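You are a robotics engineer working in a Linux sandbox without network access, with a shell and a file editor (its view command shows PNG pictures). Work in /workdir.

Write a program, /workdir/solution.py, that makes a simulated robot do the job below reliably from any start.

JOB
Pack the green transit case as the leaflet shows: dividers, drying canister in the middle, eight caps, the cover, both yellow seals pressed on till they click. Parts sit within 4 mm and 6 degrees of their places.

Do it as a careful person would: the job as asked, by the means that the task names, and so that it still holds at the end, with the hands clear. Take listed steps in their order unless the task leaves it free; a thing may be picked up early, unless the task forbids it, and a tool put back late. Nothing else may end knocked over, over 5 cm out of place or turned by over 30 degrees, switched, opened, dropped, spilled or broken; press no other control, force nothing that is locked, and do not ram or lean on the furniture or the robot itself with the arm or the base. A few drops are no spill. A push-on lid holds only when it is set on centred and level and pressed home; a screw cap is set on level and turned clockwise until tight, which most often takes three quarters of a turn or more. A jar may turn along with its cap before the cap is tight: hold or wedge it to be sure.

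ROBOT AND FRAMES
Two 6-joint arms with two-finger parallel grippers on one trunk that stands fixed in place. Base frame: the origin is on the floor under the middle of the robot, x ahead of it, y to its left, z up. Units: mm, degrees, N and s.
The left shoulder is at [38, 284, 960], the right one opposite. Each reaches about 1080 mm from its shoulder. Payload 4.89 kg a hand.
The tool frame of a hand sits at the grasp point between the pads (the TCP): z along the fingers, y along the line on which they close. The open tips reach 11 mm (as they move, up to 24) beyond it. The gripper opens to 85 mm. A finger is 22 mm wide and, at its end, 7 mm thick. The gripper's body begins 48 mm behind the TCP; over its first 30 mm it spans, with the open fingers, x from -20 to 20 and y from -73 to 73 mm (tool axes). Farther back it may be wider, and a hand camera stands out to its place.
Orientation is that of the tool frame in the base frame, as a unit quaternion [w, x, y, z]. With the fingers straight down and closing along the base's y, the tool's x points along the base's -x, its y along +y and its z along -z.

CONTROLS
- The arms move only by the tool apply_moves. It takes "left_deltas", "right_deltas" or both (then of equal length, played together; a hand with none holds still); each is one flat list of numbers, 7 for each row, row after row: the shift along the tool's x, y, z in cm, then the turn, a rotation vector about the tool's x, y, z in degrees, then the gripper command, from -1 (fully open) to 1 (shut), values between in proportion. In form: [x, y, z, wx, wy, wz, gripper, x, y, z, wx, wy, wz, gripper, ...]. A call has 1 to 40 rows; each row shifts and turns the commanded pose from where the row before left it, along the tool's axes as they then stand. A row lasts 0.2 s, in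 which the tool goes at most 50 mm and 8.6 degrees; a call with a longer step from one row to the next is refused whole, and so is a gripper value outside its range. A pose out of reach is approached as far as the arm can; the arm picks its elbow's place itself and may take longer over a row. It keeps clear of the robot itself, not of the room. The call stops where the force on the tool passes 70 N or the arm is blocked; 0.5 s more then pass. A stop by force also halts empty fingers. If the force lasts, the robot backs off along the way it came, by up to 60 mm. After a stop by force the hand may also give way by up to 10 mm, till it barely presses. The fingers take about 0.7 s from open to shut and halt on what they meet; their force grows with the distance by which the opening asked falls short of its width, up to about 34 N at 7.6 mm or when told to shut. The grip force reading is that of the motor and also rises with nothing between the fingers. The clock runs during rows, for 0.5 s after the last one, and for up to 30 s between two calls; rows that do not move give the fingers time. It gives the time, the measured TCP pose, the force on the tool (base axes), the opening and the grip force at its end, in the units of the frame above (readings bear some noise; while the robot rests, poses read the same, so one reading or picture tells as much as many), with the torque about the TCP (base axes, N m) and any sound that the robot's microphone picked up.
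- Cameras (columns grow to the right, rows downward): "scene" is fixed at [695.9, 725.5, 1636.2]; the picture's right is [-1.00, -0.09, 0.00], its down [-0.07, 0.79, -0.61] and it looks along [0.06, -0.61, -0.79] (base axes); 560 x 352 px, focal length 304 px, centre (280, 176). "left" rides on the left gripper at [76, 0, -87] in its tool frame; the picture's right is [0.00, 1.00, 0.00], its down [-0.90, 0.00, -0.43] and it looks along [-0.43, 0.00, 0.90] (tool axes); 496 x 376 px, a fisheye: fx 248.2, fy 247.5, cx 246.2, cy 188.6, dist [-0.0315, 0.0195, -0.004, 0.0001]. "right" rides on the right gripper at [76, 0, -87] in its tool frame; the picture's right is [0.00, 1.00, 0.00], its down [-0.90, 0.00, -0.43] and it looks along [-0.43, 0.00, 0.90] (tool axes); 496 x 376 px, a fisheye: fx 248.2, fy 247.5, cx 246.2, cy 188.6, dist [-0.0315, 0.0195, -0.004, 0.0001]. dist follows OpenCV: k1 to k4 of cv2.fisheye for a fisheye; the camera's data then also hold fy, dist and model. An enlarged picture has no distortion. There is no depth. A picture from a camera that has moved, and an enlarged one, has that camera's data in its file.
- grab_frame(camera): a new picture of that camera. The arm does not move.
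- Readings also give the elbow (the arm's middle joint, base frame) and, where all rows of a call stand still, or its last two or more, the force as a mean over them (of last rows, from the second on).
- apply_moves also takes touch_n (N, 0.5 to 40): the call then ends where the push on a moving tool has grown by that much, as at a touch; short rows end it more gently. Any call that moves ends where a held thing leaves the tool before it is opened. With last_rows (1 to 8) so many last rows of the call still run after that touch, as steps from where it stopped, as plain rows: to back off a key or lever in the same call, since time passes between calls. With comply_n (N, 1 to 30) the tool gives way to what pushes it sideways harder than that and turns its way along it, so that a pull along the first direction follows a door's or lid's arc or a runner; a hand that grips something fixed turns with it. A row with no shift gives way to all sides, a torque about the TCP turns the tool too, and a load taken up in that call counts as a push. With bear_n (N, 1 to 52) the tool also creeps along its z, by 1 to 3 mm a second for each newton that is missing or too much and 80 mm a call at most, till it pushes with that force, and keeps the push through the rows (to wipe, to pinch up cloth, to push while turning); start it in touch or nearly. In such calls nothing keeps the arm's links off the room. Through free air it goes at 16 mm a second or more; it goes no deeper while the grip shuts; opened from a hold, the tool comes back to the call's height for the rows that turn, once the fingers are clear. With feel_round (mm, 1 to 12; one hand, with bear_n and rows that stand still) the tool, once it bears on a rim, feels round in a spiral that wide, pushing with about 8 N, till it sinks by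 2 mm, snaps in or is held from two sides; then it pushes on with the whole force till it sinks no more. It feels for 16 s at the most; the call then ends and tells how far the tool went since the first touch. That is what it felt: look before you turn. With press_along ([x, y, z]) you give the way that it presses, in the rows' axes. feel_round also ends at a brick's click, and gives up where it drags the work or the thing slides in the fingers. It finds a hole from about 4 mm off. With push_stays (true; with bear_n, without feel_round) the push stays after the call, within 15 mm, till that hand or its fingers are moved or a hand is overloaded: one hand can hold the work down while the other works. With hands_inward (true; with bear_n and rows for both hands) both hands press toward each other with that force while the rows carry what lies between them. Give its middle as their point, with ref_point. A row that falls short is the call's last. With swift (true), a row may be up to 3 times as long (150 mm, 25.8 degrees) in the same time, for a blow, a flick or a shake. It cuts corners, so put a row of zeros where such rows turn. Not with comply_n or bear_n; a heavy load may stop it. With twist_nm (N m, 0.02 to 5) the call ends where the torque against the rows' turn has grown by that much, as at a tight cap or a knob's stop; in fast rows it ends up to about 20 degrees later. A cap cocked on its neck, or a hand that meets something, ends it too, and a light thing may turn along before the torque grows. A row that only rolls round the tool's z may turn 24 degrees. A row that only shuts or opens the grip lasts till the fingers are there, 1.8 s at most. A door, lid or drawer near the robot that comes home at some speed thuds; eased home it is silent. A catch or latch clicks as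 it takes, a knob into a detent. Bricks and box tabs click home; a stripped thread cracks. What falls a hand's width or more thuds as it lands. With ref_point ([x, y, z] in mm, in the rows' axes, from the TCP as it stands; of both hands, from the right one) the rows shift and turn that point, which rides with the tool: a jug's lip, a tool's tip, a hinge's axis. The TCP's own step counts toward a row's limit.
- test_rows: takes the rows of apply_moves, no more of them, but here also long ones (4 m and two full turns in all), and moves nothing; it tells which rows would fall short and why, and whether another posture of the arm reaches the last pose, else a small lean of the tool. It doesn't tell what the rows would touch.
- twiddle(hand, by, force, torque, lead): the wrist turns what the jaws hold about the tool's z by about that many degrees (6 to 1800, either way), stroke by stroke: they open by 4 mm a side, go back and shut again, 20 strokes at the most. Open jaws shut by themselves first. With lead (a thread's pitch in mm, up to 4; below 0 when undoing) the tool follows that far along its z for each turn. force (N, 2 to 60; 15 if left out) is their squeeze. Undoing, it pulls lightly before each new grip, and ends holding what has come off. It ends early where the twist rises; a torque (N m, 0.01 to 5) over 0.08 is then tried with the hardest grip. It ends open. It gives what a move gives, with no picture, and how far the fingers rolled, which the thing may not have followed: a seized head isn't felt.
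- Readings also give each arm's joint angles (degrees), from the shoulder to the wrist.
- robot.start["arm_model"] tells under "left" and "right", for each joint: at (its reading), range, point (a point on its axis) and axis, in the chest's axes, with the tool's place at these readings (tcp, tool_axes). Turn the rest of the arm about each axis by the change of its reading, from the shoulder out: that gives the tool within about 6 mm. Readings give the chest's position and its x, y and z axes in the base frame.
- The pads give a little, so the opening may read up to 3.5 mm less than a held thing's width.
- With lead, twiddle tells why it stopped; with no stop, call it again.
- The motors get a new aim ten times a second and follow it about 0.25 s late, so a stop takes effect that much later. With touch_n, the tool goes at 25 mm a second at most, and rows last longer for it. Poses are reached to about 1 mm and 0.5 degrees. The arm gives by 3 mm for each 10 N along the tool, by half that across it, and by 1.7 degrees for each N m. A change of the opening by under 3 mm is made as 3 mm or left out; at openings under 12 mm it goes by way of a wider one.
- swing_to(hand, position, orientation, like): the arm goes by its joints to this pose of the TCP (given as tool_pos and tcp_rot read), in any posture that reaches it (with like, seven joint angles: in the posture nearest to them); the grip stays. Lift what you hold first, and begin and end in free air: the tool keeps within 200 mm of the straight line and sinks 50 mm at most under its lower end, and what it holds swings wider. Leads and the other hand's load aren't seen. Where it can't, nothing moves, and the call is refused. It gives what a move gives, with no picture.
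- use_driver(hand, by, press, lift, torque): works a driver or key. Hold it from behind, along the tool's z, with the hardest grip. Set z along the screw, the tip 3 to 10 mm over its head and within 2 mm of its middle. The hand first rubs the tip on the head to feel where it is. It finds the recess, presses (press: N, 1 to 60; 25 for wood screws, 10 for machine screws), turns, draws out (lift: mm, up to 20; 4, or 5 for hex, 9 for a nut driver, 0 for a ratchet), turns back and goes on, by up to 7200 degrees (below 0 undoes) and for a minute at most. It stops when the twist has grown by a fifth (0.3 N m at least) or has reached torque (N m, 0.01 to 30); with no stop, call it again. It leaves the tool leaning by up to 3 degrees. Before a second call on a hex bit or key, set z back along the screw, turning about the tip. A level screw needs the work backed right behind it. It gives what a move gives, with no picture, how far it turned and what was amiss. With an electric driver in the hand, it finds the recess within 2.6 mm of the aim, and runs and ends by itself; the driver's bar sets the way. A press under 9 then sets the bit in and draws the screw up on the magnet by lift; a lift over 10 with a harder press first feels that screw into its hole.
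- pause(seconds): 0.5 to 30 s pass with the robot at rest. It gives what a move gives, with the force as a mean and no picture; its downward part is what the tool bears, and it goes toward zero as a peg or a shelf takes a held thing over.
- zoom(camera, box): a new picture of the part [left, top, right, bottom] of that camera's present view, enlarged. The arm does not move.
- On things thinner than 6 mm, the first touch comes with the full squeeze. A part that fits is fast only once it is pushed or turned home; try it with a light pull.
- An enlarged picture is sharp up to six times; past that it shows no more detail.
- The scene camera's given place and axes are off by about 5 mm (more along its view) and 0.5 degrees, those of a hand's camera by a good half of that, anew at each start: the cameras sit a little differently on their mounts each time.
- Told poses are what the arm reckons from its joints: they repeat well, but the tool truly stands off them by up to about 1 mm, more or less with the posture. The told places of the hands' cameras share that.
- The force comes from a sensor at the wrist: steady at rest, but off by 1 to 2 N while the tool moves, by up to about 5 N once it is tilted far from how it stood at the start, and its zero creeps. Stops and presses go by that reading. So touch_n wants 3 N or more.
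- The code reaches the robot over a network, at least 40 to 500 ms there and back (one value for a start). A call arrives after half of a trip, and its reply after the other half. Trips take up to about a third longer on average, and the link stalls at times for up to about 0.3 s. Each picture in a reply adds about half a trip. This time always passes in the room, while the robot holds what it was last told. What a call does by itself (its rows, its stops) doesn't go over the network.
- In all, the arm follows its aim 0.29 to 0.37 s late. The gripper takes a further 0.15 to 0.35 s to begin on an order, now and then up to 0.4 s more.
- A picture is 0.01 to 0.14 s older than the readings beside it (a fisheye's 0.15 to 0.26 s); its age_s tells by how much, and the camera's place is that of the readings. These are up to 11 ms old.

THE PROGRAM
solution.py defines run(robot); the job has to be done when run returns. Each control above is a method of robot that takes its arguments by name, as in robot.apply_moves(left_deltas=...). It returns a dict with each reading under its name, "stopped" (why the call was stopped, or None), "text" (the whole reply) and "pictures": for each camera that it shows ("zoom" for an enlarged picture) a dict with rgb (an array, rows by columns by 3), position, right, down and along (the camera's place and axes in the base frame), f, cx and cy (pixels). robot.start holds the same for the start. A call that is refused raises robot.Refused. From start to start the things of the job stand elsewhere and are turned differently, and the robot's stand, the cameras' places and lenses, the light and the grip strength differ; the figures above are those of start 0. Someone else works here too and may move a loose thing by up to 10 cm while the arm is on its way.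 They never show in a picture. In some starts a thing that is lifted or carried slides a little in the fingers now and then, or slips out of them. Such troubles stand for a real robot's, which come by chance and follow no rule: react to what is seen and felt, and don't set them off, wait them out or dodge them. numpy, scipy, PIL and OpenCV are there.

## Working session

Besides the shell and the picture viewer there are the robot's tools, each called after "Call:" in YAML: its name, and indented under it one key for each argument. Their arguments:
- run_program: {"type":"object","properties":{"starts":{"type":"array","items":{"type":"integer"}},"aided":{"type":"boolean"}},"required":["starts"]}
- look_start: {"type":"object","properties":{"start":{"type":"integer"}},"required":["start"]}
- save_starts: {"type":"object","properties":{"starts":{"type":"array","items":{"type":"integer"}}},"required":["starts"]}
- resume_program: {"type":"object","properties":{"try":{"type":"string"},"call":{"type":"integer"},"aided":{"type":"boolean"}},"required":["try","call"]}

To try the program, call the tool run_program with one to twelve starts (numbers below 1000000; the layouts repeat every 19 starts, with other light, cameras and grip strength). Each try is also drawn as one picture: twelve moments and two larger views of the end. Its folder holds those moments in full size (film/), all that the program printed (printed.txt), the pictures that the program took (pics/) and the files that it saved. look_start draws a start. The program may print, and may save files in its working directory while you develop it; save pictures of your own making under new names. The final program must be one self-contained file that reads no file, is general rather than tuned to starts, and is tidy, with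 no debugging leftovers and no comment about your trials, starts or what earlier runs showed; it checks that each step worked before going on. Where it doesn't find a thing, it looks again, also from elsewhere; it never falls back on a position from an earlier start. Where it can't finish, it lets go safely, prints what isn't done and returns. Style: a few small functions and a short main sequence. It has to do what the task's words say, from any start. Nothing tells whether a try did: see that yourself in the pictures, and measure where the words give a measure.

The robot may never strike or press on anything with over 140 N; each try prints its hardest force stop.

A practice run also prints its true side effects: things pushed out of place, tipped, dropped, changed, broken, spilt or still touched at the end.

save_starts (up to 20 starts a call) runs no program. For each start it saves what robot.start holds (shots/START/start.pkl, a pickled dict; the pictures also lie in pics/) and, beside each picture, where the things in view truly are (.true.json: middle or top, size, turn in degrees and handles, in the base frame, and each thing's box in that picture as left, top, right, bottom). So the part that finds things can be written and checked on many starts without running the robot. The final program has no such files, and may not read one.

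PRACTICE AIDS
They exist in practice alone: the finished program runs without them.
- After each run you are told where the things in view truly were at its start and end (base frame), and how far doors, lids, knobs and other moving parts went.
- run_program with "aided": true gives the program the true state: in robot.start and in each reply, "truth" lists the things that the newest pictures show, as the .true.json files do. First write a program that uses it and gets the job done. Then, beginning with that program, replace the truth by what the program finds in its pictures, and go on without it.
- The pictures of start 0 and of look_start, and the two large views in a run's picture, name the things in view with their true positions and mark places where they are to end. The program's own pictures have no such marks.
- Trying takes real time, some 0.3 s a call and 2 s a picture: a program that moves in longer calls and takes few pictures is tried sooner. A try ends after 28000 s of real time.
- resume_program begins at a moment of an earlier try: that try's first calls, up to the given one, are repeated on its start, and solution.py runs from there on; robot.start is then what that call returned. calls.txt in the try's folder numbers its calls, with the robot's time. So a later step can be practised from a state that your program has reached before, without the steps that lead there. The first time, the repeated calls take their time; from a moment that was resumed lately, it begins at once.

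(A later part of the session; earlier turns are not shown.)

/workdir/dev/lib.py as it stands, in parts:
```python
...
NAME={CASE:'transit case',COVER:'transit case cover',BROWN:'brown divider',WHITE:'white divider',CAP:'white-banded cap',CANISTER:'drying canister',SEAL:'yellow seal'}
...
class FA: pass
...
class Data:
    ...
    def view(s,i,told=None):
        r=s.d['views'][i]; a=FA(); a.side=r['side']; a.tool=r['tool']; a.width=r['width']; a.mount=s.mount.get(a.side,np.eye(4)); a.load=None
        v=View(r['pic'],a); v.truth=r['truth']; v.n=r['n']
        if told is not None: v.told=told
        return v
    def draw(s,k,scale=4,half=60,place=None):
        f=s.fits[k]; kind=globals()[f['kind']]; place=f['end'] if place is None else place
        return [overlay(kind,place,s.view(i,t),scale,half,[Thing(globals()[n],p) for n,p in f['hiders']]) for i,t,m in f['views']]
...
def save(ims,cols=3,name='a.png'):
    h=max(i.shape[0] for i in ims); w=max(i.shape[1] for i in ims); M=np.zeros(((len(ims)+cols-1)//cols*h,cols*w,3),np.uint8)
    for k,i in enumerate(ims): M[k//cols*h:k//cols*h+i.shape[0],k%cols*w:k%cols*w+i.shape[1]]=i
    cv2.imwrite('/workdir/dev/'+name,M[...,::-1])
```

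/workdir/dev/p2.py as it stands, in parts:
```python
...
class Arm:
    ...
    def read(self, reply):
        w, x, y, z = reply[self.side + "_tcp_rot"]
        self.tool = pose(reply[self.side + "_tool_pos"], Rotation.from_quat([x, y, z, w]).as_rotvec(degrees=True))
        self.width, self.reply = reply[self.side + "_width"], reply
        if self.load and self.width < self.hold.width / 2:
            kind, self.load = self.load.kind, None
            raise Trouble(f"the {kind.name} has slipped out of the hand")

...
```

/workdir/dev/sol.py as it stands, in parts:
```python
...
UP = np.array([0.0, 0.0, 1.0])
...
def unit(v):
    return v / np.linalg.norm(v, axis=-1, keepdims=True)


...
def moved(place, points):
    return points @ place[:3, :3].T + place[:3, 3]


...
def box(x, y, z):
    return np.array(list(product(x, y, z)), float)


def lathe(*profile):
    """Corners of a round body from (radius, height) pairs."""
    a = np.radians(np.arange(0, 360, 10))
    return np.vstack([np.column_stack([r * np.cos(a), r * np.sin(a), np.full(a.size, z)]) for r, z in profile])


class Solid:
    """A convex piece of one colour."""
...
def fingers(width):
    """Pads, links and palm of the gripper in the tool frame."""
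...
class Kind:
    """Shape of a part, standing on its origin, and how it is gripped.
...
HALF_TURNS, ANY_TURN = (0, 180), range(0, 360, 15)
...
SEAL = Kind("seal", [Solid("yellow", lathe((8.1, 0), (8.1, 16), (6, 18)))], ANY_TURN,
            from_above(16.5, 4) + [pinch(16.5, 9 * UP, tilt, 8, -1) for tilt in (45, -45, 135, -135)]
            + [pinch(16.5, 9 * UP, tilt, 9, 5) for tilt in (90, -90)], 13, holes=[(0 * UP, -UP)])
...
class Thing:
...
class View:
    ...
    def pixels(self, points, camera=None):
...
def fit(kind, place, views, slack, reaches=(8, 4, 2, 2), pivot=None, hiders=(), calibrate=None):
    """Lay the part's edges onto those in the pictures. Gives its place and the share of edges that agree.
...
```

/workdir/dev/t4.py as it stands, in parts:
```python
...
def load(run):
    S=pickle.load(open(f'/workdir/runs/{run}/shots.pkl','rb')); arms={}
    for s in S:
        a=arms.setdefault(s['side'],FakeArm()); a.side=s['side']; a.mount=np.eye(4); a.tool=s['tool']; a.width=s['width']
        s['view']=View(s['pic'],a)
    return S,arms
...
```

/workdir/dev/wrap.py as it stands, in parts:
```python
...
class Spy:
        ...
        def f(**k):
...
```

```bash
cd /workdir/runs; sed -n '/PLAN/,$p' 010_start15/log.txt | cut -c1-200 | head -56; echo; sed -n '/PLAN seal/,$p' 010_start29/log.txt | grep -v fit# | cut -c1-220; grep -h "LOWER\|PUSH" 010_start29/log.txt | awk '{printf "%s%s ", substr($3,1,1),$5}'
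```

```text
34 t98 PLAN brown divider [753.2 174.9 744.    0.    0.  -90. ] left tilt -15 w 3 roll -94 -123 to [871.7 -36.1 746. ] cost 18.9
36 t128   fit#46 brown divider [14] q0.89 d [-1.3  0.7  0.   0.   0.   0.1] yaw90.0 err [ 0.6 -1.4  0. ] yaw -90.0 tilt 0
37 t132     l {'touch_n': 6} [752.4 184.  821.3] F [-0.1  0.2  1.8] M [0.06, 0.0, 0.02] w 24.8  
38 t132   fit#47 brown divider [15] q0.87 d [2.7 0.6 0.  0.  0.  0.1] yaw90.1 err [-0.   1.2  0. ] yaw -90.0 tilt 0
39 t134     l {'touch_n': 6} [752.1 180.2 793.9] F [0.2 0.3 1.5] M [0.02, 0.05, 0.01] w 24.8  
40 t134   fit#48 brown divider [16] q0.83 d [-0.5 -0.4  0.   0.   0.  -0.2] yaw89.9 err [0.4 0.7 0. ] yaw -90.0 tilt 0
41 t136   grip 0 w 2.8 F [-0.1  0.4  1.9]
45 t145   fit#49 case [17] q0.94 d [-0.7  0.1  0.   0.   0.  -0.1] yaw104.7 err [-0.4 -1.1  0. ] yaw 105.0 tilt 0
45 t145   fit#50 case [18] q0.94 d [-0.4 -2.4 -0.5  0.7  0.1 -0.2] yaw104.6 err [ 2.2 -0.   0. ] yaw 105.0 tilt 0
45 t145   fit#51 brown divider [17, 18] q0.96 d [-0.8  0.1 -1.4  0.  -0.2  0.3] yaw105.0 err [-0.7 -0.1 -1.3] yaw -75.0 tilt 0
45 t145   fit#52 case [17, 18] q0.95 d [-0.7  0.   0.   0.   0.  -0.1] yaw104.7 err [-0.4 -1.1  0. ] yaw 105.0 tilt 0
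48 t147   fit#53 case [19] q0.95 d [ 0.1  0.3  0.   0.   0.  -0. ] yaw104.6 err [-0.7 -1.1  0. ] yaw 105.0 tilt 0
48 t147   fit#54 case [20] q0.91 d [ 0.1 -2.2  0.8  0.   0.   0.1] yaw104.8 err [ 1.7 -0.4  0. ] yaw 105.0 tilt 0
48 t147   fit#55 brown divider [19, 20] q0.94 d [ 0.1 -0.1 -0.4  0.   0.   0. ] yaw104.9 err [ 0.1  0.1 -1.4] yaw -75.0 tilt 1
48 t147   fit#56 case [19, 20] q0.95 d [ 0.   0.3  0.   0.   0.  -0. ] yaw104.7 err [-0.7 -1.1  0. ] yaw 105.0 tilt 0
49 t155     l {'touch_n': 5} [870.5 -31.9 796. ] F [-0.3  0.6  1.1] M [-0.02, 0.0, 0.04] w 2.8  
49 t155   LOWER gap -1.7
50 t156   grip 15 w 14.8 F [-0.3  0.6  1.2]
51 t158 PLAN brown divider [708.2 174.9 744.    0.    0.  -90. ] left tilt -29 w 3 roll -89 -121 to [915.1 -25.4 746. ] cost 18.1
54 t167   fit#57 brown divider [21] q0.74 d [-0.5  0.7  0.   0.   0.   0.2] yaw90.1 err [ 0.6 -0.6  0. ] yaw -90.0 tilt 0
55 t172     l {'touch_n': 6} [706.8 194.6 818.2] F [-0.6  0.7  0.7] M [0.01, -0.07, 0.05] w 24.8  
56 t172   fit#58 brown divider [22] q0.96 d [1.3 0.5 0.  0.  0.  0. ] yaw90.1 err [0.1 0.8 0. ] yaw -90.0 tilt 0
57 t175     l {'touch_n': 6} [707.3 183.5 794.9] F [-0.2  0.4  1.7] M [0.12, -0.04, 0.01] w 24.8  
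58 t175   fit#59 brown divider [23] q0.83 d [ 0.2 -0.1  0.   0.   0.  -0.1] yaw90.0 err [0.2 1.  0. ] yaw -90.0 tilt 0
59 t176   grip 0 w 3.2 F [0.2 0.1 1.4]
63 t186   fit#60 case [24] q0.92 d [-0.3 -0.5  0.   0.   0.   0.2] yaw104.8 err [-0.1 -1.3  0. ] yaw 105.0 tilt 0
63 t186   fit#61 case [25] q0.87 d [-0.1 -2.5  0.5  0.4 -0.   0.1] yaw104.8 err [ 1.9 -0.5  0. ] yaw 105.0 tilt 0
63 t186   fit#62 brown divider [24, 25] q0.95 d [-1.3 -0.5 -5.2 -0.2  0.2  0.5] yaw105.2 err [-0.2 -0.5 -1.5] yaw -75.0 tilt 0
63 t186   fit#63 case [24, 25] q0.90 d [-0.3 -0.5  0.   0.   0.   0.2] yaw104.8 err [-0.1 -1.3  0. ] yaw 105.0 tilt 0
66 t188   fit#64 case [26] q0.94 d [0.2 0.1 0.  0.  0.  0. ] yaw104.8 err [-0.2 -1.1  0. ] yaw 105.0 tilt 0
66 t188   fit#65 case [27] q0.90 d [ 0.1 -1.9  1.   0.   0.  -0. ] yaw104.8 err [ 1.7 -0.6  0. ] yaw 105.0 tilt 0
66 t188   fit#66 brown divider [26, 27] q0.96 d [-0.2 -0.3 -0.6 -0.3  0.2  0. ] yaw104.7 err [ 0.4 -0.4 -2.4] yaw -75.0 tilt 0
66 t188   fit#67 case [26, 27] q0.93 d [ 0.1  0.1  0.   0.   0.  -0. ] yaw104.8 err [-0.2 -1.2  0. ] yaw 105.0 tilt 0
67 t192     l {'touch_n': 5} [914.1 -17.1 847.7] F [0.4 0.4 2.3] M [0.02, 0.05, -0.02] w 2.8 stopped in row 13 (left hand): the force on the tool changed by as muc 
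67 t192   LOWER gap 45.5
68 t199     l {'bear_n': 12, 'feel_round': 4} [911.9 -10.8 827. ] F [-0.6 -0.2  1.4] M [0.05, -0.07, 0.07] w 2.8 stopped in row 15 (left hand): it sank and bears again, or is held fro 
68 t199   PUSH gap 24.8
69 t200   grip 15 w 14.8 F [-0.5  0.1  0.7]
71 t203   grip 0 w 0.0 F [-0.5  0.7  0. ]
72 t209     l {'touch_n': 5} [914.3 -19.7 841.9] F [0.  0.9 1.7] M [0.07, 0.04, 0.0] w 0.0 stopped in row 20 (left hand): the force on the tool changed by as muc 
72 t209   LOWER gap 24.2
73 t212     l {'bear_n': 12} [914.9 -19.3 841.3] F [-0.8  0.6 11.5] M [0.02, 0.04, 0.0] w 0.0  
73 t212   PUSH gap 23.6
74 t214 TROUBLE the brown divider is not home
90 t252 SEARCH brown divider truth [([916.0, -26.0, 792.0], -75.0, 22), ([872.0, -37.0, 769.0], -75.0, 0)]
99 t305   fit#77 brown divider [34, 35, 36, 37] q0.94 d [-0.3  0.9  0.8  2.  -1.5  1.5] yaw105.2 err [ 2.1 -0.6 -1.9] yaw -75.0 tilt 22
99 t305  stock white divider [798.2 174.8 744.    0.    0.  -90. ] err [ 1.2 -0.2  0. ] yaw -90.0 tilt 0
99 t305  stock white divider [843.2 174.8 744.    0.    0.  -90. ] err [ 1.2 -0.2  0. ] yaw -90.0 tilt 0
99 t305  stock cover [894.5 380.1 740.    0.    0.   20.6] err [ 0.5 -0.9 -0.6] yaw -159.0 tilt 0
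99 t305  stock canister [ 760.7 -351.4  740.     0.     0.     0.1] err [ 0.7  0.6 -0.2] yaw 30.0 tilt 0
99 t305  stock cap [ 989.9 -436.4  740.     0.     0.     0.4] err [ 0.9  0.6 -0.2] yaw 140.0 tilt 0
99 t305  stock cap [1016.3 -286.4  740.     0.     0.    -0. ] err [ 0.3 -0.4 -0.2] yaw 154.0 tilt 0
99 t305  stock cap [759.  -75.4 740.    0.    0.    1.1] err [ 1.  -0.4 -0.2] yaw 134.0 tilt 0
99 t305  stock cap [702.8  40.2 740.    0.    0.   -0.1] err [ 0.8 -0.8 -0.2] yaw 173.0 tilt 0
99 t305  stock cap [679.4 -26.3 740.    0.    0.    0.5] err [ 1.4 -0.3 -0.2] yaw -50.0 tilt 0
99 t305  stock cap [ 732.7 -438.8  740.     0.     0.    -0.1] err [ 1.7  1.2 -0.2] yaw 8.0 tilt 0

285 t678 PLAN seal [ 598.1 -278.9  740.     0.     0.    -0.1] right tilt -8 w 16.5 roll -13 -63 to [785.5  62.6 798. ] cost 18.9
289 t696     r {'touch_n': 6} [ 601.7 -277.4  797.2] F [0.6 0.8 0.3] M [-0.1, 0.08, 0.02] w 38.9  
291 t699     r {'touch_n': 6} [ 597.5 -279.1  769. ] F [ 0.6  0.9 -0.1] M [-0.1, 0.09, 0.0] w 38.9  
293 t701   grip 0 w 16.8 F [0.5 1.4 0.3]
301 t718     r {'touch_n': 5} [784.7  62.4 827. ] F [ 0.1 -0.1  0.3] M [0.0, 0.01, 0.0] w 16.8  
301 t718   LOWER gap -0.5
302 t720   grip 28.5 w 28.4 F [ 0.1 -0.1  0. ]
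304 t723   grip 0 w 0.0 F [ 0.5  0.7 -0.5]
305 t728     r {'touch_n': 5} [785.8  59.6 842.4] F [-0.1  0.4  1.5] M [-0.02, -0.02, 0.01] w 0.0 stopped in row 20 (right hand): the force on the tool changed by as mu 
305 t728   LOWER gap 2.0
306 t732     r {'bear_n': 28} [786.3  59.6 840.3] F [-2.1 -1.7 26.2] M [0.07, 0.04, 0.0] w 0.0  ['heard: snap']
306 t732   PUSH gap -0.1
307 t734 PLAN seal [ 794.7 -459.8  740.     0.     0.     0.1] right tilt 8 w 16.5 roll 1 -80 to [ 785.7 -123.3  798. ] cost 2.2
311 t748     r {'touch_n': 6} [ 787.5 -458.7  797.5] F [ 0.  -0.2  0. ] M [0.03, 0.01, 0.01] w 38.9  
313 t751     r {'touch_n': 6} [ 791.5 -460.2  768.5] F [ 0.6 -0.5  0.6] M [0.1, 0.09, 0.03] w 38.9  
315 t753   grip 0 w 16.8 F [ 0.4 -0.3  0.6]
323 t770     r {'touch_n': 5} [ 785.6 -122.8  839.7] F [0.1 0.  0. ] M [0.03, 0.01, 0.03] w 16.8 stopped in row 9 (right hand): the force on the tool changed by as muc 
323 t770   LOWER gap 15.4
324 t774     r {'bear_n': 12, 'feel_round': 4} [ 784.9 -125.6  828.3] F [0.1 0.1 2.3] M [-0.07, 0.04, 0.05] w 16.8 stopped in row 15 (right hand): it sank and bears again, or is held fr 
324 t774   PUSH gap 4.0
325 t776   grip 28.5 w 28.7 F [0.9 0.1 0.4]
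327 t779   grip 0 w 0.0 F [ 0.2  0.3 -0.2]
328 t784     r {'touch_n': 5} [ 785.7 -116.1  843. ] F [0.  0.3 1.1] M [-0.06, 0.01, 0.04] w 0.0 stopped in row 18 (right hand): the force on the tool changed by as mu 
328 t784   LOWER gap 1.5
329 t788     r {'bear_n': 28} [ 786.9 -116.1  841.3] F [-3.5 -1.  28.6] M [-0.3, 0.13, 0.02] w 0.0  ['heard: snap']
329 t788   PUSH gap -0.2
332 t801 cpu 74
L-0.8 L-0.6 L-0.5 L-0.8 L-0.8 L-0.5 L-0.6 L-0.8 L-0.8 L-1.2 L-0.3 L-0.5 L-0.5 L-0.5 L-0.5 L2.0 P-0.1 L15.4 P4.0 L1.5 P-0.2 
```

View /workdir/runs/010_start29/film.png

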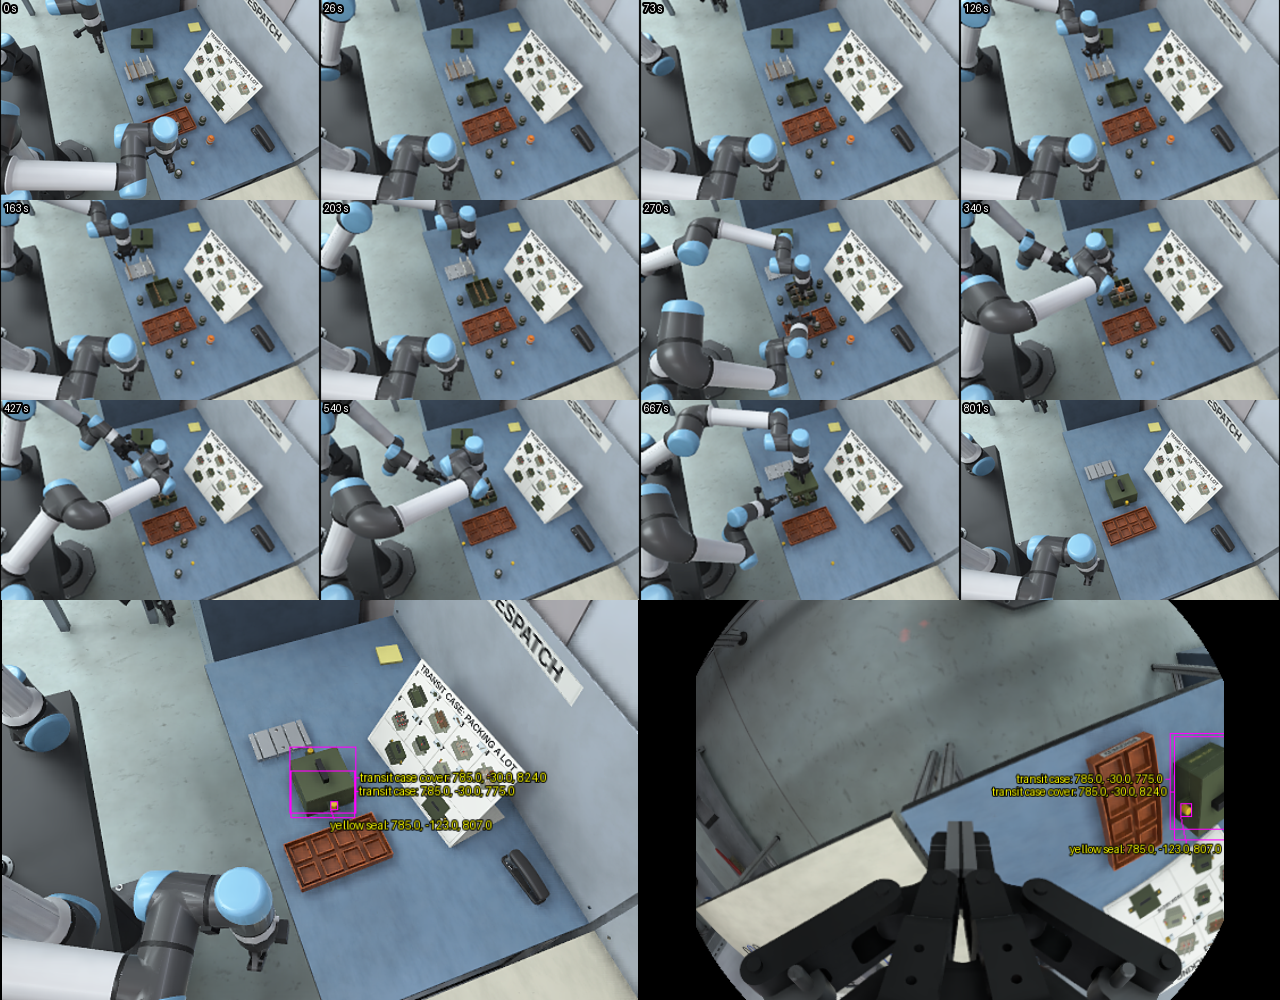

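```bash
cd /workdir/dev; sed -n '/PLAN seal/,$p' ../runs/010_start29/log.txt | grep "fit#" | cut -c1-150 | tail -22; cat > t11.py <<'E'
exec(open('/workdir/dev/lib.py').read())
D=Data(sys.argv[1])
ks=[k for k,f in enumerate(D.fits) if f['kind']=='SEAL' and len(f['views'])==2]
ims=[]
for k in ks[1::2]: ims+=D.draw(k,6,35)
save(ims,4)
E
python3 t11.py 010_start29
```

```text
288 t691   fit#200 seal [112] q0.83 d [-1.6  0.4  0.   0.   0.  -0. ] yaw14.9 err [-0.6  0.1  0. ] yaw -97.0 tilt 0
290 t696   fit#201 seal [113] q0.89 d [-0.3 -0.1  0.   0.   0.   0. ] yaw14.9 err [-0.9 -0.1  0. ] yaw -97.0 tilt 0
292 t699   fit#202 seal [114] q0.91 d [-0.1 -0.3  0.   0.   0.   0. ] yaw15.0 err [-0.9 -0.4  0. ] yaw -97.0 tilt 0
297 t710   fit#203 closed case [115] q0.94 d [0.2 0.1 0.  0.  0.  0. ] yaw90.1 err [ 0.6 -0.1  0. ] yaw -90.0 tilt 0
297 t710   fit#204 closed case [116] q0.92 d [-1.  -0.5 -0.8 -0.1 -0.2 -0.2] yaw89.9 err [ 1.1 -1.6  0. ] yaw -90.0 tilt 0
297 t710   fit#205 seal [115, 116] q0.76 d [-0.4 -0.4  0.  -0.1  1.6 -0. ] yaw90.2 err [ 0.5 -1.3  0.3] yaw -22.0 tilt 0
297 t710   fit#206 closed case [115, 116] q0.95 d [0.2 0.1 0.  0.  0.  0. ] yaw90.1 err [ 0.6 -0.1  0. ] yaw -90.0 tilt 0
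300 t713   fit#207 closed case [117] q0.94 d [-0.2  0.2  0.   0.   0.   0. ] yaw90.2 err [ 0.4 -0.3  0. ] yaw -90.0 tilt 0
300 t713   fit#208 closed case [118] q0.91 d [-1.1 -0.7 -0.7 -0.  -0.2 -0.2] yaw89.9 err [ 1.3 -1.4  0. ] yaw -90.0 tilt 0
300 t713   fit#209 seal [117, 118] q0.79 d [-0.2 -0.  -0.5 -0.   2.1  0. ] yaw89.7 err [ 0.2 -0.8 -0.4] yaw -23.0 tilt 1
300 t713   fit#210 closed case [117, 118] q0.94 d [-0.2  0.2  0.   0.   0.   0. ] yaw90.1 err [ 0.4 -0.3  0. ] yaw -90.0 tilt 0
310 t743   fit#211 seal [119] q0.87 d [-0.9 -0.9  0.   0.   0.  -0. ] yaw-14.9 err [-0.5  0.6  0. ] yaw 21.0 tilt 0
312 t748   fit#212 seal [120] q0.92 d [-0.2 -0.2  0.   0.   0.  -0.2] yaw-15.1 err [-0.8  0.4  0. ] yaw 21.0 tilt 0
314 t751   fit#213 seal [121] q0.92 d [-0.5 -0.2  0.   0.   0.   0. ] yaw-15.1 err [-1.3  0.4  0. ] yaw 21.0 tilt 0
319 t764   fit#214 closed case [122] q0.88 d [ 0.7 -0.   0.   0.   0.   0. ] yaw90.2 err [0.5 0.4 0. ] yaw -90.0 tilt 0
319 t764   fit#215 closed case [123] q0.90 d [-0.7 -0.7 -0.9 -0.1 -0.2 -0.1] yaw90.0 err [ 1.1 -1.2  0. ] yaw -90.0 tilt 0
319 t764   fit#216 seal [122, 123] q0.80 d [-1.7 -0.1  1.8 -0.   1.5  0. ] yaw90.0 err [ 0.4 -2.7  2. ] yaw 126.0 tilt 0
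319 t764   fit#217 closed case [122, 123] q0.90 d [ 0.7 -0.   0.   0.   0.   0. ] yaw90.2 err [0.5 0.4 0. ] yaw -90.0 tilt 0
322 t766   fit#218 closed case [124] q0.94 d [-0.2  0.2  0.   0.   0.   0.1] yaw90.3 err [0.3 0.2 0. ] yaw -90.0 tilt 0
322 t766   fit#219 closed case [125] q0.85 d [-1.4 -0.8 -0.8 -0.2 -0.2 -0.1] yaw90.0 err [ 1.1 -1.2  0. ] yaw -90.0 tilt 0
322 t766   fit#220 seal [124, 125] q0.70 d [-0.3 -0.2  0.5 -0.   0.3  0. ] yaw90.1 err [ 0.8 -3.3  2.6] yaw 126.0 tilt 1
322 t766   fit#221 closed case [124, 125] q0.90 d [-0.2  0.2  0.   0.   0.   0.1] yaw90.3 err [0.3 0.2 0. ] yaw -90.0 tilt 0
```

View /workdir/dev/a.png

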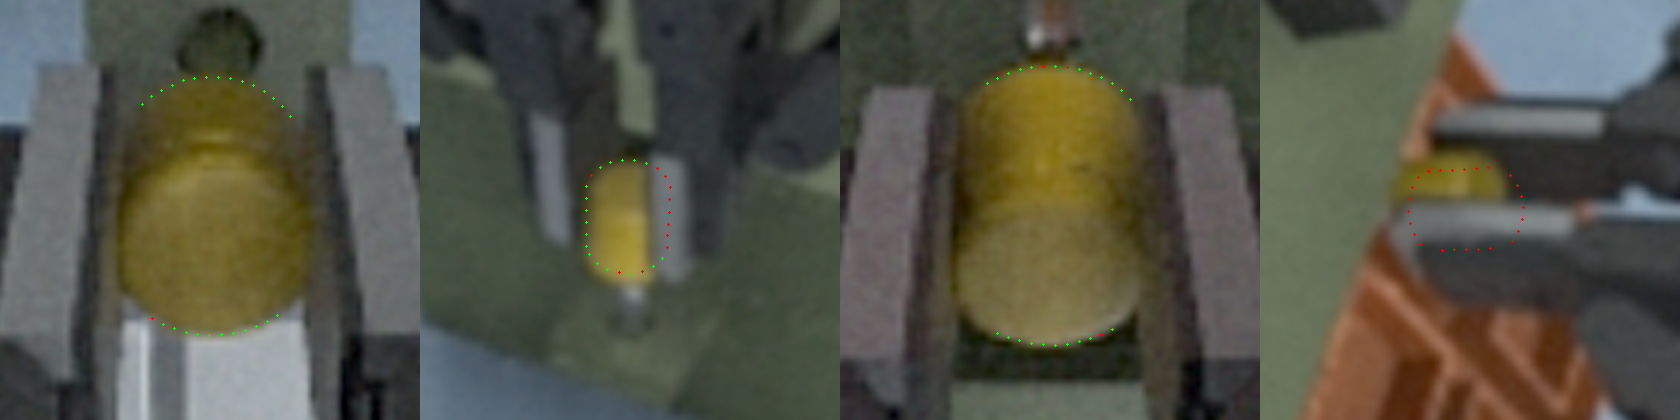

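```bash
cd /workdir/dev; cat > t13.py <<'E'
exec(open('/workdir/dev/lib.py').read())
import glob,os
cases=[]
for run in ['010_start29']+[os.path.basename(p) for p in sorted(glob.glob('/workdir/runs/008_*'))]:
    D=Data(run); ks=[k for k,f in enumerate(D.fits) if f['kind']=='SEAL' and len(f['views'])==2]
    for k in ks[0::2]:
        f=D.fits[k]; v=D.view(f['views'][0][0]); side=D.view(*f['views'][1][:2])
        L=[t for t in v.truth+side.truth if t['name']=='yellow seal']
        t=min(L,key=lambda t:np.linalg.norm(t['centre']-f['start'][:3,3])) if L else None
        if t and np.linalg.norm(t['centre']-f['start'][:3,3])<20: cases.append((run,f,v,side,np.array(t['centre']),D.d['views'][f['views'][0][0]]))
print(len(cases))
def test(kind,mode):
    out=[]
    for run,f,v,side,c,raw in cases:
        views=[v]
        if mode:
            import copy; s=copy.copy(side); cov=np.zeros_like(s.clear)
            for solid in fingers(raw['width']): cv2.fillConvexPoly(cov,cv2.convexHull(s.pixels(moved(raw['tool'],solid.corners)).round().astype(np.int32)),1)
            s.clear=s.clear*(1-cv2.dilate(cov,np.ones((mode,mode),np.uint8))); views.append(s)
        T,q=fit(kind,f['start'],views,(3,0.4,3,0.5,4 if kind.name=='p' else 1,0.5),pivot=f['pivot'])
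        out.append(np.r_[(moved(T,kind.middle)-c)@raw['tool'][:3,:3],q])
    return np.array(out)
e=np.array([(moved(f['start'],SEAL.middle)-c)@raw['tool'][:3,:3] for run,f,v,side,c,raw in cases]); print('prior',np.median(e,0),e.std(0)); print(e.T)
for r,h,rt in ((8.1,16,6),(8.1,17,7.1),(8.2,17,7.2),(8.3,17,7.3),(8.3,16,6.3)):
    kind=Kind('s',[Solid("yellow", lathe((r, 0), (r, h), (rt, 18)))], ANY_TURN)
    for mode in (0,9,3):
        o=test(kind,mode); print(r,h,rt,'mode',mode,'mean',o.mean(0),'sd',o.std(0),'max',abs(o[:,:3]).max(0))
E
python3 t13.py
```

```text
11
prior [ 1.49 -0.24 -0.22] [0.42 0.56 0.35]
[[ 1.19  1.18  1.49  1.29  1.77  1.66  1.98  1.97  1.95  1.06  0.64]
 [-0.14 -0.2  -0.47 -0.24 -0.5  -0.24 -0.54  0.95  1.24  0.16 -0.32]
 [-0.14 -0.38 -0.22 -0.17 -0.46  0.01  0.18 -0.31 -1.   -0.59  0.3 ]]
8.1 16 6 mode 0 mean [ 2.42 -0.13 -1.33  0.8 ] sd [0.81 0.5  0.68 0.05] max [3.88 0.86 2.56]
8.1 16 6 mode 9 mean [ 2.39 -0.13 -1.31  0.79] sd [0.82 0.5  0.7  0.05] max [3.88 0.86 2.56]
8.1 16 6 mode 3 mean [ 2.06 -0.12 -0.8   0.79] sd [1.05 0.49 0.96 0.05] max [3.88 0.86 2.56]
8.1 17 7.1 mode 0 mean [ 1.35 -0.14  0.65  0.81] sd [0.93 0.48 0.78 0.03] max [3.12 0.83 1.76]
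8.1 17 7.1 mode 9 mean [ 1.27 -0.14  0.77  0.81] sd [0.98 0.48 0.85 0.03] max [3.12 0.83 1.89]
8.1 17 7.1 mode 3 mean [ 1.17 -0.14  0.91  0.81] sd [0.96 0.48 0.74 0.02] max [3.12 0.83 1.76]
8.2 17 7.2 mode 0 mean [ 1.   -0.14  1.13  0.81] sd [0.92 0.49 0.73 0.03] max [2.75 0.86 2.2 ]
8.2 17 7.2 mode 9 mean [ 0.9  -0.14  1.27  0.8 ] sd [0.99 0.48 0.84 0.03] max [2.75 0.86 2.6 ]
8.2 17 7.2 mode 3 mean [ 0.88 -0.13  1.3   0.8 ] sd [0.88 0.49 0.7  0.02] max [2.75 0.86 2.2 ]
8.3 17 7.3 mode 0 mean [ 0.68 -0.13  1.56  0.81] sd [0.97 0.49 0.75 0.03] max [2.43 0.86 2.67]
8.3 17 7.3 mode 9 mean [ 0.62 -0.13  1.63  0.81] sd [1.   0.49 0.79 0.02] max [2.43 0.86 2.67]
8.3 17 7.3 mode 3 mean [ 0.67 -0.13  1.57  0.79] sd [0.87 0.5  0.74 0.04] max [2.43 0.86 2.67]
8.3 16 6.3 mode 0 mean [ 1.67 -0.15 -0.33  0.8 ] sd [0.88 0.5  0.66 0.03] max [3.2  0.87 1.5 ]
8.3 16 6.3 mode 9 mean [ 1.6  -0.14 -0.23  0.8 ] sd [0.94 0.5  0.78 0.03] max [3.2  0.87 1.5 ]
8.3 16 6.3 mode 3 mean [ 1.36 -0.12  0.09  0.81] sd [0.95 0.5  0.64 0.03] max [3.2  0.87 1.26]
```

```bash
cd /workdir/dev; cat > t14.py <<'E'
exec(open('/workdir/dev/lib.py').read())
import glob,os,collections
E=collections.defaultdict(list)
for run in ['010_start29']+[os.path.basename(p) for p in sorted(glob.glob('/workdir/runs/008_*'))]:
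    d=pickle.load(open(f'/workdir/runs/{run}/data.pkl','rb'))
    for f in d['fits']:
        if len(f['views'])>2 or f['q']<0.4: continue
        raw=d['views'][f['views'][0][0]]; kind=globals()[f['kind']]
        if raw['width']>80: continue
        name=NAME.get(kind,'transit case'); c=moved(f['end'],kind.middle)
        L=[t for v in f['views'] for t in d['views'][v[0]]['truth'] if t['name']==name and np.linalg.norm((t['centre']-c)[:2])<6]
        if not L: continue
        e=c-L[0]['centre']
        if name=='transit case': e[2]=0
        x=unit(raw['tool'][:3,0]*[1,1,0]); y=np.cross(UP,x)
        E[f['kind'],len(f['views'])].append([e@x,e@y,e[2]])
for k in sorted(E): a=np.array(E[k]); print(k,len(a),'mean',a.mean(0),'sd',a.std(0))
E
python3 t14.py
```

```text
('BROWN', 1) 78 mean [-0.36 -0.12  0.  ] sd [1.13 0.66 0.  ]
('BROWN', 2) 52 mean [ 0.17 -0.25 -1.7 ] sd [0.71 0.54 0.57]
('CANISTER', 1) 39 mean [ 0.68  0.01 -0.25] sd [0.46 0.83 0.  ]
('CANISTER', 2) 26 mean [ 0.6   0.12 -0.8 ] sd [0.61 0.48 0.66]
('CAP', 1) 286 mean [ 1.02  0.05 -0.33] sd [0.69 0.6  0.7 ]
('CAP', 2) 192 mean [ 0.54  0.03 -1.2 ] sd [0.62 0.6  0.59]
('CASE', 1) 322 mean [-0.13 -0.1   0.  ] sd [0.61 0.61 0.  ]
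('CASE', 2) 343 mean [-0.1  -0.14  0.  ] sd [0.68 0.68 0.  ]
('CLOSED', 1) 42 mean [-0.13  0.38  0.  ] sd [0.77 0.83 0.  ]
('CLOSED', 2) 42 mean [-0.13  0.38  0.  ] sd [0.77 0.83 0.  ]
('COVER', 1) 52 mean [ 0.06 -0.25 -0.76] sd [0.46 0.66 0.28]
('COVER', 2) 18 mean [-0.07 -0.31 -1.05] sd [0.52 0.5  0.32]
('SEAL', 1) 34 mean [1.29 0.11 0.  ] sd [0.67 0.65 0.  ]
('SEAL', 2) 22 mean [2.15 0.14 0.66] sd [0.83 0.45 0.84]
('WHITE', 1) 36 mean [-0.46  0.04  0.  ] sd [0.61 0.79 0.  ]
('WHITE', 2) 52 mean [ 0.12 -0.16 -1.3 ] sd [0.69 0.62 1.2 ]
```

```bash
cd /workdir/dev; cat > t15.py <<'E'
exec(open('/workdir/dev/lib.py').read())
import glob,os,collections
def mk(h,half=69.9,z0=0): return Kind("case",[Solid("green", box((-half, half), (-half, half), (z0, h))),*[Solid("green", box((69 * s, 104.5 * s), (-13.9, 13.9), (h-3.9, h))) for s in (1, -1)]],HALF_TURNS)
OPT=[(52.1,69.9,0),(53.7,69.9,0),(53.7,69.9,1.5),(53.7,70.2,1.5)]
E=collections.defaultdict(list)
for run in sys.argv[1:]:
    D=Data(run); cal=[f for f in D.fits if len(f['views'])==7]
    V={}
    def view(i):
        if i not in V: V[i]=D.view(i)
        return V[i]
    for o in OPT:
        K=mk(*o); M={}
        for f in cal[1::2]:
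            vs=[view(i) for i,_,_ in f['views']]; a=FA(); a.mount=np.eye(4)
            for v in vs: v.arm=a
            T=f['end']
            for _ in range(2): T,q=fit(K,T,vs,[3,3,0,0,0,3],calibrate=a)
            M[D.d['views'][f['views'][0][0]]['side']]=a.mount; E[o,'q'].append([q,*a.mount[:3,3]])
        n=collections.Counter()
        for f in D.fits:
            if len(f['views'])>1 or f['q']<0.4 or f['kind'] not in('CAP','SEAL','CASE','BROWN','CLOSED','COVER'): continue
            raw=D.d['views'][f['views'][0][0]]
            if raw['width']>80 or (f['kind']=='COVER' and raw['width']<30): continue
            n[f['kind']]+=1
            if n[f['kind']]%3 and f['kind']!='SEAL': continue
            kind=K if f['kind']=='CASE' else globals()[f['kind']]; v=view(f['views'][0][0]); v.arm.mount=M[raw['side']]
            T,q=fit(kind,f['end'],[v],f['slack'],hiders=[Thing(globals()[a],p) for a,p in f['hiders']]); c=moved(T,kind.middle)
            L=[t for t in raw['truth'] if t['name']==NAME.get(kind,'transit case') and np.linalg.norm((t['centre']-c)[:2])<6]
            if not L: continue
            e=c-L[0]['centre']; x=unit(raw['tool'][:3,0]*[1,1,0]); E[o,f['kind']].append([e@x,e@np.cross(UP,x),q])
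for k in sorted(E,key=lambda k:(k[1],k[0])): a=np.array(E[k]); print(k,len(a),'mean',a.mean(0).round(3).tolist(),'sd',a.std(0))
E
(python3 t15.py 010_start29 008_start0 008_start3 > o1.txt 2>&1 & python3 t15.py 008_start9 008_start12 008_start6 > o2.txt 2>&1; wait); cat o1.txt; echo; cat o2.txt
```

```text
((52.1, 69.9, 0), 'BROWN') 6 mean [-0.171, -0.784, 0.894] sd [0.56 0.33 0.05]
((53.7, 69.9, 0), 'BROWN') 6 mean [-0.394, -0.478, 0.888] sd [0.46 0.3  0.07]
((53.7, 69.9, 1.5), 'BROWN') 6 mean [-0.19, -0.684, 0.877] sd [0.58 0.3  0.06]
((53.7, 70.2, 1.5), 'BROWN') 6 mean [-0.423, -0.512, 0.877] sd [0.49 0.29 0.05]
((52.1, 69.9, 0), 'CAP') 23 mean [0.737, 0.131, 0.615] sd [0.36 0.4  0.06]
((53.7, 69.9, 0), 'CAP') 23 mean [-0.054, -0.016, 0.615] sd [0.34 0.45 0.06]
((53.7, 69.9, 1.5), 'CAP') 23 mean [-0.042, 0.035, 0.617] sd [0.34 0.41 0.06]
((53.7, 70.2, 1.5), 'CAP') 23 mean [-0.202, -0.04, 0.596] sd [0.36 0.45 0.06]
((52.1, 69.9, 0), 'CASE') 24 mean [-0.266, -0.192, 0.925] sd [0.54 0.49 0.05]
((53.7, 69.9, 0), 'CASE') 24 mean [-0.195, -0.142, 0.923] sd [0.43 0.5  0.05]
((53.7, 69.9, 1.5), 'CASE') 24 mean [-0.155, -0.184, 0.921] sd [0.42 0.49 0.05]
((53.7, 70.2, 1.5), 'CASE') 24 mean [-0.275, -0.111, 0.925] sd [0.38 0.48 0.05]
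((52.1, 69.9, 0), 'CLOSED') 3 mean [0.418, -0.115, 0.924] sd [0.64 0.88 0.03]
((53.7, 69.9, 0), 'CLOSED') 3 mean [-0.112, -0.112, 0.914] sd [0.52 0.89 0.04]
((53.7, 69.9, 1.5), 'CLOSED') 3 mean [-0.129, -0.083, 0.917] sd [0.55 0.9  0.04]
((53.7, 70.2, 1.5), 'CLOSED') 3 mean [-0.208, -0.057, 0.836] sd [0.5  0.98 0.07]
((52.1, 69.9, 0), 'COVER') 3 mean [0.374, 0.533, 0.86] sd [0.51 0.37 0.04]
((53.7, 69.9, 0), 'COVER') 3 mean [0.163, 0.866, 0.881] sd [0.51 0.37 0.05]
((53.7, 69.9, 1.5), 'COVER') 3 mean [0.249, 0.658, 0.882] sd [0.56 0.35 0.06]
((53.7, 70.2, 1.5), 'COVER') 3 mean [0.257, 0.846, 0.778] sd [0.51 0.42 0.11]
((52.1, 69.9, 0), 'SEAL') 12 mean [0.905, 0.051, 0.881] sd [0.34 0.51 0.05]
((53.7, 69.9, 0), 'SEAL') 12 mean [-0.088, -0.084, 0.881] sd [0.15 0.52 0.05]
((53.7, 69.9, 1.5), 'SEAL') 12 mean [-0.082, -0.014, 0.881] sd [0.16 0.55 0.05]
((53.7, 70.2, 1.5), 'SEAL') 12 mean [-0.312, -0.097, 0.863] sd [0.18 0.53 0.05]
((52.1, 69.9, 0), 'q') 6 mean [0.881, -0.955, -0.745, 0.225] sd [0.04 1.36 2.23 5.4 ]
((53.7, 69.9, 0), 'q') 6 mean [0.872, -1.025, 0.359, -1.279] sd [0.04 1.58 2.21 5.38]
((53.7, 69.9, 1.5), 'q') 6 mean [0.881, -0.959, 0.288, -1.251] sd [0.04 1.43 2.19 5.42]
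((53.7, 70.2, 1.5), 'q') 6 mean [0.872, -0.999, 0.664, -1.862] sd [0.04 1.62 2.18 5.42]

((52.1, 69.9, 0), 'BROWN') 6 mean [-0.199, -0.298, 0.941] sd [0.52 0.13 0.02]
((53.7, 69.9, 0), 'BROWN') 6 mean [-0.211, -0.178, 0.937] sd [0.23 0.24 0.02]
((53.7, 69.9, 1.5), 'BROWN') 6 mean [-0.293, -0.245, 0.938] sd [0.21 0.19 0.02]
((53.7, 70.2, 1.5), 'BROWN') 6 mean [-0.259, -0.214, 0.937] sd [0.26 0.27 0.02]
((52.1, 69.9, 0), 'CAP') 23 mean [1.519, 0.093, 0.605] sd [0.47 0.53 0.08]
((53.7, 69.9, 0), 'CAP') 23 mean [0.615, 0.002, 0.602] sd [0.5  0.49 0.08]
((53.7, 69.9, 1.5), 'CAP') 23 mean [0.646, 0.028, 0.603] sd [0.49 0.5  0.08]
((53.7, 70.2, 1.5), 'CAP') 23 mean [0.464, -0.022, 0.587] sd [0.52 0.51 0.08]
((52.1, 69.9, 0), 'CASE') 24 mean [-0.331, 0.175, 0.905] sd [0.64 0.48 0.06]
((53.7, 69.9, 0), 'CASE') 24 mean [-0.195, 0.224, 0.905] sd [0.57 0.47 0.06]
((53.7, 69.9, 1.5), 'CASE') 24 mean [-0.143, 0.192, 0.905] sd [0.55 0.46 0.07]
((53.7, 70.2, 1.5), 'CASE') 24 mean [-0.253, 0.213, 0.904] sd [0.56 0.42 0.06]
((52.1, 69.9, 0), 'CLOSED') 3 mean [-0.026, -0.552, 0.957] sd [0.47 0.81 0.  ]
((53.7, 69.9, 0), 'CLOSED') 3 mean [-0.778, -0.625, 0.927] sd [0.54 0.73 0.  ]
((53.7, 69.9, 1.5), 'CLOSED') 3 mean [-0.768, -0.608, 0.933] sd [0.51 0.7  0.01]
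((53.7, 70.2, 1.5), 'CLOSED') 3 mean [-0.864, -0.605, 0.802] sd [0.59 0.73 0.1 ]
((52.1, 69.9, 0), 'COVER') 3 mean [0.4, -0.848, 0.895] sd [0.02 0.29 0.06]
((53.7, 69.9, 0), 'COVER') 3 mean [0.209, -0.618, 0.873] sd [0.18 0.1  0.05]
((53.7, 69.9, 1.5), 'COVER') 3 mean [0.227, -0.776, 0.878] sd [0.15 0.18 0.06]
((53.7, 70.2, 1.5), 'COVER') 3 mean [0.286, -0.681, 0.816] sd [0.26 0.15 0.02]
((52.1, 69.9, 0), 'SEAL') 9 mean [1.309, -0.105, 0.887] sd [0.53 0.4  0.05]
((53.7, 69.9, 0), 'SEAL') 9 mean [0.237, -0.285, 0.88] sd [0.27 0.42 0.04]
((53.7, 69.9, 1.5), 'SEAL') 9 mean [0.253, -0.246, 0.881] sd [0.29 0.42 0.04]
((53.7, 70.2, 1.5), 'SEAL') 9 mean [0.026, -0.328, 0.876] sd [0.26 0.46 0.04]
((52.1, 69.9, 0), 'q') 6 mean [0.858, -0.909, -2.343, 1.083] sd [0.03 2.9  1.12 1.61]
((53.7, 69.9, 0), 'q') 6 mean [0.851, -0.964, -1.082, -0.396] sd [0.04 2.54 1.1  1.59]
((53.7, 69.9, 1.5), 'q') 6 mean [0.856, -0.902, -1.21, -0.365] sd [0.03 2.78 1.12 1.61]
((53.7, 70.2, 1.5), 'q') 6 mean [0.853, -0.913, -0.796, -0.993] sd [0.04 2.57 1.14 1.62]
```

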